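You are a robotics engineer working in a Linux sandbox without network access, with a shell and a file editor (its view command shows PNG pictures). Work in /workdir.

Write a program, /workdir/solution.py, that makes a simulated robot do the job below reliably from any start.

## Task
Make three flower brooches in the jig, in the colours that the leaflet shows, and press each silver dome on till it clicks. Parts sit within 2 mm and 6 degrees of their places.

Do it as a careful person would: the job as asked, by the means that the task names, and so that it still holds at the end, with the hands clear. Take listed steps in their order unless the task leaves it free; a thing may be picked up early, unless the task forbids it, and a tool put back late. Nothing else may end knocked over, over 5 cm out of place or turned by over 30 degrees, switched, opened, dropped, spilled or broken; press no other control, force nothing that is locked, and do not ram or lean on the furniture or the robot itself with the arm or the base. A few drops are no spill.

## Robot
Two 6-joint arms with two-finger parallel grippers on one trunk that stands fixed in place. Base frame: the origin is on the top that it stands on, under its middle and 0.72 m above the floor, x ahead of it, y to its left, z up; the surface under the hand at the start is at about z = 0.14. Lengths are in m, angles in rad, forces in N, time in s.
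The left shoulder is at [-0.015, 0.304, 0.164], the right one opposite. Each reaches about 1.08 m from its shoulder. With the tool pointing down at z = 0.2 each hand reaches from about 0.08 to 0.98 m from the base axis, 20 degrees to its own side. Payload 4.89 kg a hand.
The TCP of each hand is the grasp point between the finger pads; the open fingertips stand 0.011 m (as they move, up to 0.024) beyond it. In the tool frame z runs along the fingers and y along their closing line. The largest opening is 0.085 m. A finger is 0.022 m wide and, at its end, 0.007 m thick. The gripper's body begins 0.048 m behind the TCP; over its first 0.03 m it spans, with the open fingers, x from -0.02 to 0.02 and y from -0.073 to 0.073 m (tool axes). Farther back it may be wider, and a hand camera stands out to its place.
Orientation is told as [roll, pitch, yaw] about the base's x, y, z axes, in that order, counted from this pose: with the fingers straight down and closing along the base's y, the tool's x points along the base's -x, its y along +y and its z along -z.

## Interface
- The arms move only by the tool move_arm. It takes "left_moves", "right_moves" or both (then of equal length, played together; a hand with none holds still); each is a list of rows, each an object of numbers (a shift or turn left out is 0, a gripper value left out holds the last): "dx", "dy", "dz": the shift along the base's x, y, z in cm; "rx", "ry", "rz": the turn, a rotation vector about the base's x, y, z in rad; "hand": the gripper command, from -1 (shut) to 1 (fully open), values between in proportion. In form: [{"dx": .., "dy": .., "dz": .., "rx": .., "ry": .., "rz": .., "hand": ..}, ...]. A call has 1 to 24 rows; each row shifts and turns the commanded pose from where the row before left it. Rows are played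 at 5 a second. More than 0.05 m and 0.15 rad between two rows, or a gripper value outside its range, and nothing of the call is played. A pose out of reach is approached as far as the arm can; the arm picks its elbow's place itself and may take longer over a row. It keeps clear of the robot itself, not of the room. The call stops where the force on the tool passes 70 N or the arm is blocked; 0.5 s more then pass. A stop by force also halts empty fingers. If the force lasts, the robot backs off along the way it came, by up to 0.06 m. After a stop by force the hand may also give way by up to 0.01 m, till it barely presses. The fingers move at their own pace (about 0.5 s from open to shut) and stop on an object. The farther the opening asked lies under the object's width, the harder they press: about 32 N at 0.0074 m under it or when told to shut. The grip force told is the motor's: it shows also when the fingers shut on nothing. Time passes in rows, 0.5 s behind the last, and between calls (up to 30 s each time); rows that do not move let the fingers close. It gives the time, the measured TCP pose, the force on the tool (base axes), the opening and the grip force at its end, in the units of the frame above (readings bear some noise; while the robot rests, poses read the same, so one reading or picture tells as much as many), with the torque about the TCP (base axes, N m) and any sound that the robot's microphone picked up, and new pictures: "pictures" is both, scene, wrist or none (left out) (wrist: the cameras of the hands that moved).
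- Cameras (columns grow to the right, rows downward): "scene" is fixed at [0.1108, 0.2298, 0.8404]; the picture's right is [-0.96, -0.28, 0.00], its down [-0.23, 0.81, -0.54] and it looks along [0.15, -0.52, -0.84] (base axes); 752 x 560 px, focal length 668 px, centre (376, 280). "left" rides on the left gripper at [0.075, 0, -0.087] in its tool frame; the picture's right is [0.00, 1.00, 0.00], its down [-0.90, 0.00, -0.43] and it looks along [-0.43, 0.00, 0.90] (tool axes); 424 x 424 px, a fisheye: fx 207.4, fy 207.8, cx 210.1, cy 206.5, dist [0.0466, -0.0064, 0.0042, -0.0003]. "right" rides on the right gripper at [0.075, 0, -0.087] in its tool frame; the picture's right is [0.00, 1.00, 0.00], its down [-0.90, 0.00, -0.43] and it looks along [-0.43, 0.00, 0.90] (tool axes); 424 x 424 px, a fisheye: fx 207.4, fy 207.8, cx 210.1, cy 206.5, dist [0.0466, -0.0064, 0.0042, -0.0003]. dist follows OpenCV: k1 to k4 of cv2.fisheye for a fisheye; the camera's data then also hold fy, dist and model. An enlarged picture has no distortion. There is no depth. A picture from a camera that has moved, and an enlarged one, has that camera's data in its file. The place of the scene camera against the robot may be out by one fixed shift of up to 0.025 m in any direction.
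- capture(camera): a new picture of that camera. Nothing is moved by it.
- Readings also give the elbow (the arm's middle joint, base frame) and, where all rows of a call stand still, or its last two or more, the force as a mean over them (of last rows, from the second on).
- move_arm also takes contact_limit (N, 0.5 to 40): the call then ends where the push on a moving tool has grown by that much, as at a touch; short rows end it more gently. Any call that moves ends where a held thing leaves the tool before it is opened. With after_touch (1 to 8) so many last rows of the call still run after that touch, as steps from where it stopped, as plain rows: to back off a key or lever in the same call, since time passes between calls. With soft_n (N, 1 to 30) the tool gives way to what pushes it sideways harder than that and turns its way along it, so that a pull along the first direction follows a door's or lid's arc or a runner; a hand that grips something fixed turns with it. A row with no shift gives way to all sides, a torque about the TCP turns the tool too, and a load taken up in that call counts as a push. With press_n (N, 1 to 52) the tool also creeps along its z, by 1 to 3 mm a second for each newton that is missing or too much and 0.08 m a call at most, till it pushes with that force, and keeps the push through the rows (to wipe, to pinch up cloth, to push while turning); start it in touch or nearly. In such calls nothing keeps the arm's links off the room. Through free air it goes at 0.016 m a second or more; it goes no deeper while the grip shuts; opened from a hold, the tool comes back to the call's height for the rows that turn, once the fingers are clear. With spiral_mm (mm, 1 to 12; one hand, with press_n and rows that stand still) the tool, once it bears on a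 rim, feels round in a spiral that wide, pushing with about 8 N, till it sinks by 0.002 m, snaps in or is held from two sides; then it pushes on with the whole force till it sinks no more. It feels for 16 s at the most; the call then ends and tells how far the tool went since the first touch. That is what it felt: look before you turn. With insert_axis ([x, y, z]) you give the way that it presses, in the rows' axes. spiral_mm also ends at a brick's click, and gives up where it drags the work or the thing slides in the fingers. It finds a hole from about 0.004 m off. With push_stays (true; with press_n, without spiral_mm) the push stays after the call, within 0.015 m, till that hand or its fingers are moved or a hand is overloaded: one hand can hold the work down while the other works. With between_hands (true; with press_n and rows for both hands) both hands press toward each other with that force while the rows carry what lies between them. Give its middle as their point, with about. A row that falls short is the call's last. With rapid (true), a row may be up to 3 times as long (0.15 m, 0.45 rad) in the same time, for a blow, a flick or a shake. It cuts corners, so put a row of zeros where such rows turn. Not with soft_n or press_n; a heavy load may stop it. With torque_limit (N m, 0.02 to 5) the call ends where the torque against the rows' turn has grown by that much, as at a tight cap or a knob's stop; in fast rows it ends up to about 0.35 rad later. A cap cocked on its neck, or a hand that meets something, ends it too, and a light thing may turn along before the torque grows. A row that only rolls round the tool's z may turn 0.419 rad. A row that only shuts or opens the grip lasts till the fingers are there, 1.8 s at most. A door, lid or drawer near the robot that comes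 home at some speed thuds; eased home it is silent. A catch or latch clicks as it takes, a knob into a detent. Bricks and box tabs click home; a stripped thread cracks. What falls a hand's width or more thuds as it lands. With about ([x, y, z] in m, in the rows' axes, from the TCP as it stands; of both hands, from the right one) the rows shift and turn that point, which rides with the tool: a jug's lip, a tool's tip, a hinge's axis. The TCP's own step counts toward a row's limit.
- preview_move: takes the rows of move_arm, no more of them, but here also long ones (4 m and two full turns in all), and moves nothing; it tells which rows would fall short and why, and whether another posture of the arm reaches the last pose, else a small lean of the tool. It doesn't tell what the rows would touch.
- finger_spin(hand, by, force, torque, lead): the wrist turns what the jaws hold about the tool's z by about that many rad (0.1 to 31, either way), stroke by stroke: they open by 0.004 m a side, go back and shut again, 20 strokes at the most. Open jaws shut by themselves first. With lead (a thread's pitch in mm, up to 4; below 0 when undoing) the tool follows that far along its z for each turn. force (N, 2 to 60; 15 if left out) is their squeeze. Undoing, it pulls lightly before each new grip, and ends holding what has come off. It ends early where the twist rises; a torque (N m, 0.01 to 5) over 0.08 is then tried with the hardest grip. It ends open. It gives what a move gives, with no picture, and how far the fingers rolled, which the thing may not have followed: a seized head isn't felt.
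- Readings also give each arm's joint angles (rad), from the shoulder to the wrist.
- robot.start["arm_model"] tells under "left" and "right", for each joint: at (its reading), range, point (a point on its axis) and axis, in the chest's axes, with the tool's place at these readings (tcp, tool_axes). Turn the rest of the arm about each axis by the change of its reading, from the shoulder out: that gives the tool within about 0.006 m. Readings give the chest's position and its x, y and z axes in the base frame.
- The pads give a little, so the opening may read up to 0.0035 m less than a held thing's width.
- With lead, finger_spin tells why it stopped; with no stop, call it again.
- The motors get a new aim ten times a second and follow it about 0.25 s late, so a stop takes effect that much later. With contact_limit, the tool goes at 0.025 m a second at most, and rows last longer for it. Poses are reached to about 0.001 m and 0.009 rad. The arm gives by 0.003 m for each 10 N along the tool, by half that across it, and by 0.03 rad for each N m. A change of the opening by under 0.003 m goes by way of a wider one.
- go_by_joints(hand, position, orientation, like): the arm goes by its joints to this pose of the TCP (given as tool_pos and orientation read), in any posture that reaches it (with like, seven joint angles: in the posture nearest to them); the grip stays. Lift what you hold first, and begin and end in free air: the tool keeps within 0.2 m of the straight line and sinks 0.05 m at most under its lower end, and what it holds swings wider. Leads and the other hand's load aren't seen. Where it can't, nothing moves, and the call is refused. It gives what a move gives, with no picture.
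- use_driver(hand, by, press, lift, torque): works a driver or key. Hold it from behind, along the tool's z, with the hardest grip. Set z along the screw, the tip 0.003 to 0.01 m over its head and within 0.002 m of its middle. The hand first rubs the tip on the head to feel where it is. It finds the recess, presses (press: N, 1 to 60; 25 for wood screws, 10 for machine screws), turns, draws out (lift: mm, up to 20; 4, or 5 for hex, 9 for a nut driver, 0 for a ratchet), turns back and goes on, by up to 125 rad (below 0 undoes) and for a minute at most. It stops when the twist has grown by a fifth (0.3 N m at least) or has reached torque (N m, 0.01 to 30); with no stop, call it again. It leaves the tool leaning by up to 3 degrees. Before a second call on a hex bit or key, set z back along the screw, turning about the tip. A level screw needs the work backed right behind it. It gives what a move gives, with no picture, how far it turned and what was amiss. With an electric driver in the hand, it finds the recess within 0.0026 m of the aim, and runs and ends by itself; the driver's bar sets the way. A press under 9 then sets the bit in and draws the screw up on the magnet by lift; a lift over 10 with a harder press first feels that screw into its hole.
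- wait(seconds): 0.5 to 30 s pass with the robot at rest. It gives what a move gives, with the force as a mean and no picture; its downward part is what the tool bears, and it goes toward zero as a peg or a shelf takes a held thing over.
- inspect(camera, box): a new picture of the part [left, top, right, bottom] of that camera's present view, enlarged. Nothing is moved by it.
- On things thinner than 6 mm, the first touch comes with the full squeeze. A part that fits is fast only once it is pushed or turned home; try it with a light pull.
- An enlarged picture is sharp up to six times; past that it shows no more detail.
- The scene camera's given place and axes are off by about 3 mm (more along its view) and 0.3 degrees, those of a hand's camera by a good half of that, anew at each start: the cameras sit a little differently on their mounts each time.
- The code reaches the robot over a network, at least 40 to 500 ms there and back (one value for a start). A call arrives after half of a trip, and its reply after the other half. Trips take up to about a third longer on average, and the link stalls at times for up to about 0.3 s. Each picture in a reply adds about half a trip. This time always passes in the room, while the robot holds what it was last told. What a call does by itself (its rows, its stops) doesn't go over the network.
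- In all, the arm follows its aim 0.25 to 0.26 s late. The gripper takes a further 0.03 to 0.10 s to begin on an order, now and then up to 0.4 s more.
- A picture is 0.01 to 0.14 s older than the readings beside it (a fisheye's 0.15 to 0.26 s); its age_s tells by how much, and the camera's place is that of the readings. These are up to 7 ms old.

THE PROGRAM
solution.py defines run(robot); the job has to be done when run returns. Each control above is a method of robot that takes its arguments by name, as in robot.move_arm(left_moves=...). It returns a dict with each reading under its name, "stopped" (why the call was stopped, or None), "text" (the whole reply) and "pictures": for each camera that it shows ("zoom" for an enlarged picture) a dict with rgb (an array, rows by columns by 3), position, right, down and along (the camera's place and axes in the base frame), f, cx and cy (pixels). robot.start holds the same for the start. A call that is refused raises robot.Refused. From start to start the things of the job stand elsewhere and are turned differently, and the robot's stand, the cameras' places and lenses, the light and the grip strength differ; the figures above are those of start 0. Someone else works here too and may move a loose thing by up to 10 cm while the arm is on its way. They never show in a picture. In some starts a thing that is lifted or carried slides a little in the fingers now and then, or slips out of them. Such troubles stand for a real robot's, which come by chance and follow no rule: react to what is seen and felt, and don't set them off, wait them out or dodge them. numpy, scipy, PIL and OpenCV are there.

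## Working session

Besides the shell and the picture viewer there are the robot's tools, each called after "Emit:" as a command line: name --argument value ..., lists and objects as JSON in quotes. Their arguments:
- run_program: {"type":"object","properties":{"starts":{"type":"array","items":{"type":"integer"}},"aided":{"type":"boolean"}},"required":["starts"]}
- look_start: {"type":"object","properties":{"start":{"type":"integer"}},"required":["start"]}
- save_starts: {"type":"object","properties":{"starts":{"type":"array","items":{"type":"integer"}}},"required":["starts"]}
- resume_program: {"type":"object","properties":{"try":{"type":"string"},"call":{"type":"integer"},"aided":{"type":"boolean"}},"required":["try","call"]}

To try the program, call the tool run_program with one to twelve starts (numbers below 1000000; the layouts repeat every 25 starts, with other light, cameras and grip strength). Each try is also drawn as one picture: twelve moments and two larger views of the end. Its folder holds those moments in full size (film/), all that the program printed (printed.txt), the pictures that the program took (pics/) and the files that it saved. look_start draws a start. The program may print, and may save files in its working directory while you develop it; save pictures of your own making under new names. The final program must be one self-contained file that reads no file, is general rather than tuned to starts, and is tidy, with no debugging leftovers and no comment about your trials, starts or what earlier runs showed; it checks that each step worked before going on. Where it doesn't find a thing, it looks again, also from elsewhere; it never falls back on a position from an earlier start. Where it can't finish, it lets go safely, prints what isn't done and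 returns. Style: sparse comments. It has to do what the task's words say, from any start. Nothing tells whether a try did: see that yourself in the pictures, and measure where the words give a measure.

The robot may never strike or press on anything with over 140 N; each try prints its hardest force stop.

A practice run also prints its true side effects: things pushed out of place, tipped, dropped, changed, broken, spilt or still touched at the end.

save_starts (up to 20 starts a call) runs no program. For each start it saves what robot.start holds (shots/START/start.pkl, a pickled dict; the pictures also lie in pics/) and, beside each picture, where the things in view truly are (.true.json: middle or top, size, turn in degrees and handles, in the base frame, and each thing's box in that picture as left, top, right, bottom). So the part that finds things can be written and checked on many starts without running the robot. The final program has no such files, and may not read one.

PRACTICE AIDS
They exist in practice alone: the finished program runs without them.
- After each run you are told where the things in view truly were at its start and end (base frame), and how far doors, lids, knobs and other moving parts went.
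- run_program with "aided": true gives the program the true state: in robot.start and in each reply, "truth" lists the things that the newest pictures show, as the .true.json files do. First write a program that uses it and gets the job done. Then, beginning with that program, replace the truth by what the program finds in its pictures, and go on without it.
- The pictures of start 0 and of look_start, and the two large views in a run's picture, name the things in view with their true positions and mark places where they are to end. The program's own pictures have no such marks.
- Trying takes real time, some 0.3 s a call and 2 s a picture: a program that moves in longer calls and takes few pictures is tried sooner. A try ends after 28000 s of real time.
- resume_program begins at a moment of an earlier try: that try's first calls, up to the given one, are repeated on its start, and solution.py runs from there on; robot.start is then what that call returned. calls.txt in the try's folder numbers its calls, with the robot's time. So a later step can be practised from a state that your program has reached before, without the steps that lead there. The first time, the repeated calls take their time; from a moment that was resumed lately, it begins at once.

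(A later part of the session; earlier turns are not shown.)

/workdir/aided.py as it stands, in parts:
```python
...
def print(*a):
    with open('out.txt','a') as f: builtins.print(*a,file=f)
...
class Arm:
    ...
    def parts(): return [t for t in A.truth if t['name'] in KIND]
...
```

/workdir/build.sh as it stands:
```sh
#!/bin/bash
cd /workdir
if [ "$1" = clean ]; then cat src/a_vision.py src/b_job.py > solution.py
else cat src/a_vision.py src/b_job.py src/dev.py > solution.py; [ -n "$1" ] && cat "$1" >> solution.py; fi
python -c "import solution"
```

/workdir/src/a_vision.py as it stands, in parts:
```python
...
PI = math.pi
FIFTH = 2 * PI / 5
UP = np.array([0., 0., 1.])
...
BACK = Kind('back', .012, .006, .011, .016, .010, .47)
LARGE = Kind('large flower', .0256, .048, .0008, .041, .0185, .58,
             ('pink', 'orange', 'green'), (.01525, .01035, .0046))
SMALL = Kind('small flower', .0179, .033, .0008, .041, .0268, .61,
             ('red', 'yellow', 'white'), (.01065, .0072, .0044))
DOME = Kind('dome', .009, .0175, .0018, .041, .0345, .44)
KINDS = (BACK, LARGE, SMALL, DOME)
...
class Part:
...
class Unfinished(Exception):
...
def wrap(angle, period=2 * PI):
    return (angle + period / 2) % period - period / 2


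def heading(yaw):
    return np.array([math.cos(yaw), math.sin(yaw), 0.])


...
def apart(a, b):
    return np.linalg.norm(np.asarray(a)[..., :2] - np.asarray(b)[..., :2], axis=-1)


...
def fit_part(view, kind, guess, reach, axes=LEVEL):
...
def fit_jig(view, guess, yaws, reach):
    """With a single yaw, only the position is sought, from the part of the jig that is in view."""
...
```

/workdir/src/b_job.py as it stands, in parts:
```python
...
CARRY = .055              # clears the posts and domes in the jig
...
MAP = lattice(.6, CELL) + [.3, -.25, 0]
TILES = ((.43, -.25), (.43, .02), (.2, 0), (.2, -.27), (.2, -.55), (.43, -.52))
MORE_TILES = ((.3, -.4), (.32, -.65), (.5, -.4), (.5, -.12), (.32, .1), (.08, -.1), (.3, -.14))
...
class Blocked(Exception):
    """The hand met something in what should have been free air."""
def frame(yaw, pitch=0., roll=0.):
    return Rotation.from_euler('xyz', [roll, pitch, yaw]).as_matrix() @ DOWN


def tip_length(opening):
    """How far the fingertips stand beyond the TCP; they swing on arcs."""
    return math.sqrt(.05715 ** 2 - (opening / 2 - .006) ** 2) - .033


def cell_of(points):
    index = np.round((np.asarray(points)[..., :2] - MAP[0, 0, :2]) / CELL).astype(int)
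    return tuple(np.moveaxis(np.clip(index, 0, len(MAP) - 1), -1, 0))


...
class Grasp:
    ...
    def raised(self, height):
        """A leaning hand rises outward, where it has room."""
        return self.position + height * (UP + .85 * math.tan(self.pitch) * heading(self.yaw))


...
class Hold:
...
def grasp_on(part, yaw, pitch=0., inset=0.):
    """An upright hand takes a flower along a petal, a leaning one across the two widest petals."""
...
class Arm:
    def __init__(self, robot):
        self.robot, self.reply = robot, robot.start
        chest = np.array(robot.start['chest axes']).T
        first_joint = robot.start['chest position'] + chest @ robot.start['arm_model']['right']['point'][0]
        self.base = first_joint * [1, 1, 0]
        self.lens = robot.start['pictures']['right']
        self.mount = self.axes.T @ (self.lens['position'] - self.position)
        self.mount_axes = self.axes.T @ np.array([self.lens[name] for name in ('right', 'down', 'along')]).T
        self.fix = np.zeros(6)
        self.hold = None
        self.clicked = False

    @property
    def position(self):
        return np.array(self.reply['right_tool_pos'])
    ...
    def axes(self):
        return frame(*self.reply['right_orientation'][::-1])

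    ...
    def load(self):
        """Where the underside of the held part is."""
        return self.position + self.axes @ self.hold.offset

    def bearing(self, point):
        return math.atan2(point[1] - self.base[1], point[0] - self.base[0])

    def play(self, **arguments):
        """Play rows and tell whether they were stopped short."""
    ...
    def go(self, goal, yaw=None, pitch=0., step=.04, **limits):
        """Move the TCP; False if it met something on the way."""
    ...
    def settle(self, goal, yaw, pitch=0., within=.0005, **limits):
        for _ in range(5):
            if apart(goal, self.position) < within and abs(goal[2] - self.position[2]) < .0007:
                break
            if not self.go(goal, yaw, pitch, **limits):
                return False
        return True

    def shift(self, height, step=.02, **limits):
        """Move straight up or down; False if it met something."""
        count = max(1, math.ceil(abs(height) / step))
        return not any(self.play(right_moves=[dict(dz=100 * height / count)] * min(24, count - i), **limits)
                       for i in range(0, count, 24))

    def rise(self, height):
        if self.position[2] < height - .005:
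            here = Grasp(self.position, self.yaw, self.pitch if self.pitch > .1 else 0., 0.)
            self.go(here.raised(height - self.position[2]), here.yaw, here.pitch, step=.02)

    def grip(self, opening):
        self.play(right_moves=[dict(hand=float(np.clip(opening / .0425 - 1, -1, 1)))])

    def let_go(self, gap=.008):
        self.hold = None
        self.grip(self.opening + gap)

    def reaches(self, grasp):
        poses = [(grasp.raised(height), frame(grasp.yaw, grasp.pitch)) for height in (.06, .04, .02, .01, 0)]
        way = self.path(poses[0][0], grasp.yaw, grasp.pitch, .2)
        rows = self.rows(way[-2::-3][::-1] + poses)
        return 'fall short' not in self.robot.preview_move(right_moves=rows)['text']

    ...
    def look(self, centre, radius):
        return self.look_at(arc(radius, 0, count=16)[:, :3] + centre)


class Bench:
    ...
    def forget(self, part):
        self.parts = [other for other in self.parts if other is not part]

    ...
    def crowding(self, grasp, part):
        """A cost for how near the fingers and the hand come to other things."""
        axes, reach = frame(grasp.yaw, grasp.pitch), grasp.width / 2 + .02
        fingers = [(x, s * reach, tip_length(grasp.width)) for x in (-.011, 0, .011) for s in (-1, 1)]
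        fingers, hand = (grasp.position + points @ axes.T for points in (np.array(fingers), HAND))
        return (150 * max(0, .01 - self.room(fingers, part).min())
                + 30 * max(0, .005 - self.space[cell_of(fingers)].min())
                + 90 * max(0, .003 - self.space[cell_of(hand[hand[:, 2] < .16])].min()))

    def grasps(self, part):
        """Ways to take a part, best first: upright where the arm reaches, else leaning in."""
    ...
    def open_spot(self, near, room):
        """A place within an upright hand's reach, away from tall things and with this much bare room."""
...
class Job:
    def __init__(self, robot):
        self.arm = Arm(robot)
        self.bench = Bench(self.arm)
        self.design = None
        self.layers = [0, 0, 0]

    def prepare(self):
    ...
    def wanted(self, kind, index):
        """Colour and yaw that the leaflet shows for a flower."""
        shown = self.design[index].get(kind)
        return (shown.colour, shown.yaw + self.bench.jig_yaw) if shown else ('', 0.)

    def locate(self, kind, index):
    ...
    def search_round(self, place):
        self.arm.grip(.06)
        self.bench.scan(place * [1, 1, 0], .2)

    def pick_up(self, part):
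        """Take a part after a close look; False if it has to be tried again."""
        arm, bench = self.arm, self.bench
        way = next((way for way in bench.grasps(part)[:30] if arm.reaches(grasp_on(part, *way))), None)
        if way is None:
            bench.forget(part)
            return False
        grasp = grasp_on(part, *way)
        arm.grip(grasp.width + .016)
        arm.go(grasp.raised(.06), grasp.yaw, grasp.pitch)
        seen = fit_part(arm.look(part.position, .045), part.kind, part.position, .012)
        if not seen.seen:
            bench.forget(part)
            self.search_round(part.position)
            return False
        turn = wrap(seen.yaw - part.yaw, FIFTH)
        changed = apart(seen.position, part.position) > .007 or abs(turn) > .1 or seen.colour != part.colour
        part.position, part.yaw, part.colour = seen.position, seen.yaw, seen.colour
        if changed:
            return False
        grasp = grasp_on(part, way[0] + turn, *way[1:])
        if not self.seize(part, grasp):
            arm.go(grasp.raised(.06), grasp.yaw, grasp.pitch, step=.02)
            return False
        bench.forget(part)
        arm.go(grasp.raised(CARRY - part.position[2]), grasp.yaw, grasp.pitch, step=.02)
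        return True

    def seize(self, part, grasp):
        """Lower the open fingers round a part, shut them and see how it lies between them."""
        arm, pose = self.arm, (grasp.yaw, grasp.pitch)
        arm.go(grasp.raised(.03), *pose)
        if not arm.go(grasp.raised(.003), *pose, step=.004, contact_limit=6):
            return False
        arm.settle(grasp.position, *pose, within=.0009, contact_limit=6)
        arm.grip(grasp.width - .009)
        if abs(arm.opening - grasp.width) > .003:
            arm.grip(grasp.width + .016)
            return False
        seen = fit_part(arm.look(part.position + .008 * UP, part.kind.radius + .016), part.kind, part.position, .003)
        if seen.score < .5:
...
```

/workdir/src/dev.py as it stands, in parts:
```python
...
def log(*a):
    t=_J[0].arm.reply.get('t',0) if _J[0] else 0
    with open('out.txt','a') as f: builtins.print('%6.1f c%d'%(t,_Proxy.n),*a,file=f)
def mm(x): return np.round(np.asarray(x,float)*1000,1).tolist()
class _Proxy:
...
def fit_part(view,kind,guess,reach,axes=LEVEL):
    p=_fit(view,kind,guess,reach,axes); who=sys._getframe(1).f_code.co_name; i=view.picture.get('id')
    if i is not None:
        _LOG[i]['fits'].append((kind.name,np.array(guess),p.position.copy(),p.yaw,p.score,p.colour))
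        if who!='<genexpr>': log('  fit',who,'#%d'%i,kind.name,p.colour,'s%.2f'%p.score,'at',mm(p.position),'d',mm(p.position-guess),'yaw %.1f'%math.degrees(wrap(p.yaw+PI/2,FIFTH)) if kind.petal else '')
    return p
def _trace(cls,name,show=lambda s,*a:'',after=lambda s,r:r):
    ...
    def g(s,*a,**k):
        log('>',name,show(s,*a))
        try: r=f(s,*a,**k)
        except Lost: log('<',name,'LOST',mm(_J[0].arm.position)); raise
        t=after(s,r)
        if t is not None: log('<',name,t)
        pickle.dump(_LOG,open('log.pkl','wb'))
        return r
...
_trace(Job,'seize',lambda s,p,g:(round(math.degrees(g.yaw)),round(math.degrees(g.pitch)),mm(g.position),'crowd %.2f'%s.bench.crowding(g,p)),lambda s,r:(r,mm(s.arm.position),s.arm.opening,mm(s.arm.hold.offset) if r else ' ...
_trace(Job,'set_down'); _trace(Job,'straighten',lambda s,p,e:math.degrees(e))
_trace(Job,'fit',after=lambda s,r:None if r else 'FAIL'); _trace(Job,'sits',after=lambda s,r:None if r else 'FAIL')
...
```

```bash
cd /workdir && python - <<'E'
p='src/b_job.py'; s=open(p).read()
s=s.replace("+ 90 * max(0, .003 - self.space[cell_of(hand[hand[:, 2] < .16])].min()))","+ 8000 * max(0, .003 - self.space[cell_of(hand[hand[:, 2] < .16])].min()) ** 2)")
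s=s.replace("TILES = ((.43, -.25), (.43, .02), (.2, 0), (.2, -.27), (.2, -.55), (.43, -.52))","TILES = ((.43, -.25), (.43, .02), (.16, 0), (.16, -.27), (.17, -.55), (.43, -.52))")
s=s.replace("""            self.hold = None
            raise Lost
""","""            self.hold = None
            raise Lost
        if 'passed its limit' in (self.reply['stopped'] or ''):
            raise Blocked('the hand met something')
""")
a=s.index("    def pick_up(self"); 
s=s[:a]+'''    def pick_up(self, part):
        """Take a part after a close look; False if it has to be tried again."""
        arm, bench = self.arm, self.bench
        way = next((way for way in bench.grasps(part)[:40] if arm.reaches(grasp_on(part, *way))), None)
        if way is None:
            bench.forget(part)
            return False
        grasp = grasp_on(part, *way)
        hemmed_in = bench.space[cell_of(part.position)] < .11
        arm.grip(grasp.width + .016)
        arm.go(grasp.raised(.13 if hemmed_in else .06), grasp.yaw, grasp.pitch)
        if hemmed_in and not arm.go(grasp.raised(.06), grasp.yaw, grasp.pitch, step=.004, contact_limit=5):
            part.failed.append(grasp)
            arm.rise(.16)
            return False
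        sight = fit_part(arm.look(part.position, .045), part.kind, part.position, .012)
        if not sight.seen:
            bench.forget(part)
            arm.rise(.16)
            self.search_round(part.position)
            return False
        turn = wrap(sight.yaw - part.yaw, FIFTH) if part.kind.petal else 0.
        changed = apart(sight.position, part.position) > .007 or abs(turn) > .1 or sight.colour != part.colour
        part.position, part.yaw, part.colour = sight.position, sight.yaw, sight.colour
        grasp = grasp_on(part, way[0] + turn, *way[1:])
        if changed or not self.seize(part, grasp):
            part.failed += [] if changed else [grasp]
            arm.rise(.16 if hemmed_in else .09)
            return False
        bench.forget(part)
        arm.go(grasp.raised(CARRY - part.position[2]), grasp.yaw, grasp.pitch, step=.02)
        if hemmed_in:
            way_out = (bench.open_spot(part.position, 0) - part.position) * [1, 1, 0]
            arm.go(arm.position + way_out, grasp.yaw, grasp.pitch, step=.03)
        return True

    def seize(self, part, grasp):
        """Lower the open fingers round a part, shut them and see how it lies between them."""
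        arm, pose = self.arm, (grasp.yaw, grasp.pitch)
        if not all(arm.go(grasp.raised(height), *pose, step=.004, contact_limit=5) for height in (.03, .003)):
            return False
        arm.settle(grasp.position, *pose, within=.0009, contact_limit=6)
        arm.grip(grasp.width - .009)
        if abs(arm.opening - grasp.width) > .003:
            arm.grip(grasp.width + .016)
            return False
        sight = fit_part(arm.look(part.position + .008 * UP, part.kind.radius + .016), part.kind, part.position, .003)
        if sight.score < .5:
            sight = part
        offset = arm.axes.T @ (sight.position - arm.position)
        if not part.kind.petal:
            offset[1] = 0
        arm.hold = Hold(part, grasp, offset, sight.yaw - arm.yaw, arm.opening)
        return True

    def set_down(self):
        """Put the held part on a bare place, where an upright hand can take it."""
        arm, hold = self.arm, self.arm.hold
        spot = self.bench.open_spot(arm.load, .07)
        yaw, pitch = arm.bearing(spot) + (.3 if hold.grasp.pitch else 0), hold.grasp.pitch
        goal = spot - frame(yaw, pitch) @ hold.offset
        arm.go(goal + CARRY * UP, yaw, pitch, step=.03)
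        arm.go(goal + .012 * UP, yaw, pitch, step=.006, contact_limit=4)
        arm.shift(goal[2] - .003 - arm.position[2], step=.0015, contact_limit=3)
        self.bench.parts.append(Part(hold.part.kind, arm.load * [1, 1, 0], arm.yaw + hold.turn, 1, hold.part.colour))
        arm.let_go(.012)
        arm.rise(goal[2] + .06)

    def sight_jig(self, view):
        position, yaw, score = fit_jig(view, self.bench.jig, [self.bench.jig_yaw], .003)
        return position - self.bench.jig if score > .4 else np.zeros(3)

    def track(self, view):
        """Allow for a part that has slid down in the fingers; a back is too well hidden by them."""
        arm, hold = self.arm, self.arm.hold
        if hold.part.kind is not BACK:
            sight = fit_part(view, hold.part.kind, arm.load - .001 * UP, .005, np.array([arm.axes[:, 1], UP]))
            if sight.score > .42:
                hold.offset, hold.turn = arm.axes.T @ (sight.position - arm.position), sight.yaw - arm.yaw

    def fit(self, index):
        """Lower the held part into its pocket or onto its post; False if it would not go."""
        arm, hold, kind = self.arm, self.arm.hold, self.arm.hold.part.kind
        target, square = self.bench.pocket(index), wrap(self.bench.jig_yaw, PI)
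        gently = dict(step=.0005, contact_limit=2) if kind is BACK else dict(step=.001, contact_limit=4)

        def pose(height):
            yaw = square + (wrap(self.wanted(kind, index)[1] - hold.turn - square, FIFTH) if kind.petal else 0)
            return target + height * UP - frame(yaw) @ hold.offset, yaw

        def lower(height, **limits):
            return arm.shift(height - arm.load[2], **limits or gently)

        arm.go(*pose(CARRY), step=.03)
        arm.go(*pose(kind.entry + .009))
        view = arm.look(arm.load - .012 * heading(arm.yaw), .05)
        target = target + self.sight_jig(view)
        self.track(view)
        arm.go(*pose(kind.entry + .002), **gently)
        arm.clicked = False
        for attempt in range(5):
            height = arm.load[2] + (.0015 if attempt else 0)
            arm.settle(*pose(height), within=.0004, contact_limit=4)
            if lower(min(height, kind.entry) - .004) or arm.load[2] < kind.entry - .0025:
                break
            if attempt == 3 and kind is not BACK:
                arm.play(right_moves=[{}] * 2, press_n=6, spiral_mm=3)
        if kind is DOME:
            for force in (13, 25):
                if not arm.clicked and arm.load[2] < kind.entry:
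                    lower(kind.seat - .008, step=.001, contact_limit=force)
            self.clicks[index] = arm.clicked
        else:
            lower(kind.seat - .003)
        if arm.load[2] > kind.entry - .0015:
            arm.rise(pose(CARRY)[0][2])
            return False
        arm.shift(.002 if kind is DOME else .0005)
        if kind is not DOME:
            arm.settle(*pose(arm.load[2]), within=.0008, contact_limit=4)
        arm.let_go()
        return True

    def press(self, index):
        """Press a dome home with the shut fingertips."""
        arm, pocket = self.arm, self.bench.pocket(index)
        arm.grip(0)
        arm.go(pocket + (.058 + tip_length(0)) * UP)
        arm.settle(pocket + (.054 + tip_length(0)) * UP, arm.yaw, contact_limit=4)
        arm.clicked = False
        arm.shift(-.018, step=.001, contact_limit=25)
        self.clicks[index] = arm.clicked
        arm.rise(.1)

    def examine(self, index):
        """Look at a pocket from above; the view and the pocket's middle in it."""
        arm, pocket, square = self.arm, self.bench.pocket(index), wrap(self.bench.jig_yaw, PI)
        arm.rise(.09)
        arm.go(pocket + .03 * heading(square) + .1 * UP, square)
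        view = arm.look(pocket + .025 * UP, .045)
        return view, pocket + self.sight_jig(view)

    def pinch_post(self, pocket):
        """Stand a cocked back upright by pinching its post from two sides; False if there is no post."""
        arm, square = self.arm, wrap(self.bench.jig_yaw, PI)
        height = BACK.seat + BACK.tips + .007 + tip_length(BACK.width)
        for yaw in (square + PI / 2, square):
            arm.grip(.04)
            arm.go(pocket + (height + .03) * UP, yaw)
            if not arm.go(pocket + height * UP, yaw, step=.003, contact_limit=4):
                return False
            arm.settle(pocket + height * UP, yaw, within=.0004, contact_limit=4)
            arm.grip(0)
            found = abs(arm.opening - BACK.width) < .003
            arm.grip(.025)
            arm.rise(height + .03)
            if not found:
                return False
        return True

    def straighten(self, part, error):
        arm = self.arm
        yaw = wrap(part.yaw + PI / 2 - error / 2, FIFTH / 2) + error / 2
        grasp = grasp_on(part, yaw)
        arm.grip(grasp.width + .012)
        arm.go(grasp.raised(.04), yaw)
        if self.seize(part, grasp):
            arm.go(part.position - frame(yaw - error) @ arm.hold.offset, yaw - error)
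            arm.let_go()

    def sits(self, kind, index):
        """Whether a part is in its brooch; on the way, set right what is cocked, askew or loose."""
        for _ in range(4):
            view, pocket = self.examine(index)
            part = fit_part(view, kind, pocket + kind.seat * UP, .004)
            there = part.seen and apart(part.position, pocket) < .0025 and part.colour == self.wanted(kind, index)[0]
            if kind is BACK:
                if there and part.score > .56:
                    return True
                if not self.pinch_post(pocket):
                    return False
                continue
            if not there:
                return False
            flowers = [fit_part(view, flower, pocket + flower.seat * UP, .003)
                       for flower in (LARGE, SMALL) if flower.seat <= kind.seat]
            errors = [(flower, wrap(flower.yaw - self.wanted(flower.kind, index)[1], FIFTH)) for flower in flowers]
            self.askew[index] = [(flower, error) for flower, error in errors if abs(error) > math.radians(3.5)]
            if self.askew[index]:
                self.straighten(*self.askew[index][0])
            elif kind is DOME and not self.clicks[index]:
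                self.press(index)
            else:
                break
        return there

    def add(self, kind, index):
        arm, pocket = self.arm, self.bench.pocket(index)
        for _ in range(14):
            try:
                if not self.pick_up(self.locate(kind, index)):
                    continue
                if arm.hold.grasp.pitch:
                    self.set_down()
                    continue
                if not self.fit(index):
                    self.set_down()
                    if kind is not BACK:
                        self.sits(KINDS[KINDS.index(kind) - 1], index)
                    continue
            except Lost:
                place = arm.position
                arm.let_go(.02)
                if apart(place, pocket) > .03:
                    self.search_round(place)
                    continue
            except Blocked:
                self.withdraw()
                continue
            if self.sits(kind, index):
                return
            self.search_round(pocket)
        raise Unfinished(f'its {kind.name} could not be fitted')

    def assemble(self):
        for layer, kind in enumerate(KINDS):
            for index in range(3):
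                if self.layers[index] == layer:
                    try:
                        self.add(kind, index)
                        self.layers[index] += 1
                    except Unfinished as reason:
                        print(f'Brooch {index + 1} is not done: {reason}.')
        for index in range(3):
            if self.layers[index] == len(KINDS):
                if not self.sits(DOME, index) or not self.clicks[index]:
                    print(f'Brooch {index + 1} is not done: its dome did not click home.')
                elif self.askew[index]:
                    print(f'Brooch {index + 1} is not done: a flower is askew.')

    def withdraw(self):
        if self.arm.hold:
            self.arm.rise(self.arm.position[2] + CARRY - self.arm.load[2])
            self.set_down()
        self.arm.rise(.22)


def run(robot):
    job = Job(robot)
    try:
        job.prepare()
        job.assemble()
    except (Unfinished, Lost, Blocked, robot.Refused) as reason:
        print(f'The brooches are not done: {reason}.')
    job.withdraw()
'''
s=s.replace("""        self.layers = [0, 0, 0]
""","""        self.layers, self.clicks, self.askew = [0] * 3, [False] * 3, [[]] * 3
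""")
open(p,'w').write(s)

p='src/dev.py'; s=open(p).read()
s=s.replace("""            else:
                ex=""","""            else:
                with open('moves.txt','a') as g: builtins.print(_Proxy.n,sys._getframe(2).f_code.co_name,sys._getframe(3).f_code.co_name,len(k.get('right_moves',[])),mm(r['right_tool_pos']),r['right_orientation'],r['right_ft_force'],r['right_grip_width'],(r['stopped'] or '')[:150],file=g)
                ex=""")
s=s.replace("if who!='<genexpr>':","if who!='<genexpr>' :").replace("_trace(Job,'set_down');","_trace(Job,'set_down'); _trace(Job,'press'); _trace(Job,'pinch_post');")
s=s.replace("except Lost: log('<',name,'LOST',mm(_J[0].arm.position)); raise","except (Lost,Blocked) as e: log('<',name,type(e).__name__.upper(),mm(_J[0].arm.position)); raise")
open(p,'w').write(s)
E
grep -n "stopped" base.py aided.py | head -5; cat src/a_vision.py src/b_job.py > /tmp/sol.py; python t12.py | cut -c1-130; ./build.sh
```

```text
base.py:23:            if s.last['stopped']: print('STOP',s.last['text']); s.cmd[h]=s.pose(h); return s.last
base.py:52:        if x.last['stopped']: x.rep('STOP'); x.cmd[h]=x.pose(h); return
aided.py:49:            if s.call('move_arm',right_moves=rows[i:i+24],**k)['stopped']: return False
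aided.py:170:                lower(p+[0,0,top-.004],yaw,0); print('  in',np.round((A.pos-p)*1000,1),A.now['stopped'] is not None)
aided.py:171:                lower(p+[0,0,SEAT[k]-.004],yaw,0,15 if k=='dome' else 4); print('  seat',np.round((A.pos-p)*1000,1),A.now['stopped'] is not None,A.F)
0 dome [ 0.309 -0.519] edge 0.046 d 0.27 yaw 48 pitch 35 swing 0.92 crowd 0.00 chest 0.029
1 dome [ 0.27  -0.495] edge 0.020 d 0.22 yaw 60 pitch 45 swing 1.10 crowd 0.51 chest 0.028
4 large flower [ 0.049 -0.236] edge 0.429 d 0.18 yaw 23 pitch 52 swing -1.53 crowd 0.69 chest 0.453
6 back [ 0.054 -0.162] edge 0.403 d 0.26 yaw 21 pitch 35 swing -1.52 crowd 0.33 chest 0.426
8 large flower [ 0.567 -0.018] edge 0.547 d 0.65 yaw 137 pitch 45 swing 1.42 crowd 2.79 chest 0.529
11 large flower [ 0.058 -0.253] edge 0.412 d 0.17 yaw 54 pitch 52 swing -0.94 crowd 1.28 chest 0.464
11 dome [ 0.348 -0.596] edge 0.069 d 0.34 yaw -41 pitch 0 swing -0.17 crowd 0.01 chest 0.024
12 dome [ 0.268 -0.521] edge 0.044 d 0.23 yaw 44 pitch 35 swing 0.92 crowd 0.00 chest 0.023
14 dome [ 0.191 -0.53 ] edge 0.035 d 0.17 yaw 50 pitch 45 swing 1.27 crowd 0.09 chest 0.073
22 small flower [ 0.372 -0.634] edge 0.031 d 0.38 yaw -80 pitch 0 swing -0.80 crowd 2.31 chest 0.007
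24 back [ 0.093 -0.169] edge 0.496 d 0.25 yaw 153 pitch 15 swing 0.92 crowd 0.01 chest 0.486

syn back [ 0.15  -0.642] edge 0.023 d 0.24 yaw 42 pitch 52 swing 1.62 crowd 0.22 chest 0.084
syn back [ 0.22  -0.642] edge 0.023 d 0.27 yaw 56 pitch 35 swing 1.62 crowd 0.21 chest 0.047
syn back [ 0.29  -0.642] edge 0.023 d 0.32 yaw 66 pitch 35 swing 1.62 crowd 0.45 chest 0.023
syn back [ 0.36  -0.642] edge 0.023 d 0.37 yaw 63 pitch 35 swing 1.45 crowd 0.52 chest 0.015
syn back [ 0.45  -0.642] edge 0.023 d 0.45 yaw 70 pitch 35 swing 1.45 crowd 0.45 chest 0.015
syn small flower [ 0.15  -0.636] edge 0.029 d 0.23 yaw 34 pitch 52 swing 1.46 crowd 2.94 chest 0.083
syn small flower [ 0.29  -0.636] edge 0.029 d 0.32 yaw -87 pitch 0 swing -0.77 crowd 2.89 chest 0.022
syn small flower [ 0.36  -0.636] edge 0.029 d 0.37 yaw -103 pitch 0 swing -1.17 crowd 2.89 chest 0.006
syn small flower [ 0.45  -0.636] edge 0.029 d 0.45 yaw -97 pitch 0 swing -1.18 crowd 2.89 chest 0.005
syn large flower [ 0.15  -0.628] edge 0.037 d 0.23 yaw 34 pitch 52 swing 1.45 crowd 1.60 chest 0.089
syn large flower [ 0.22  -0.628] edge 0.037 d 0.26 yaw 54 pitch 35 swing 1.56 crowd 0.33 chest 0.054
syn large flower [ 0.36  -0.628] edge 0.037 d 0.37 yaw -103 pitch 0 swing -1.18 crowd 0.97 chest 0.013
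syn large flower [ 0.45  -0.628] edge 0.037 d 0.44 yaw -97 pitch 0 swing -1.20 crowd 0.97 chest 0.013
syn dome [ 0.15  -0.645] edge 0.020 d 0.24 yaw 42 pitch 52 swing 1.62 crowd 1.98 chest 0.085
syn dome [ 0.22  -0.645] edge 0.020 d 0.28 yaw 55 pitch 45 swing 1.62 crowd 0.58 chest 0.045
syn dome [ 0.29  -0.645] edge 0.020 d 0.32 yaw 56 pitch 45 swing 1.45 crowd 0.58 chest 0.022
syn dome [ 0.36  -0.645] edge 0.020 d 0.38 yaw 63 pitch 45 swing 1.45 crowd 0.51 chest 0.019
syn dome [ 0.45  -0.645] edge 0.020 d 0.45 yaw 60 pitch 45 swing 1.27 crowd 0.52 chest 0.018
```

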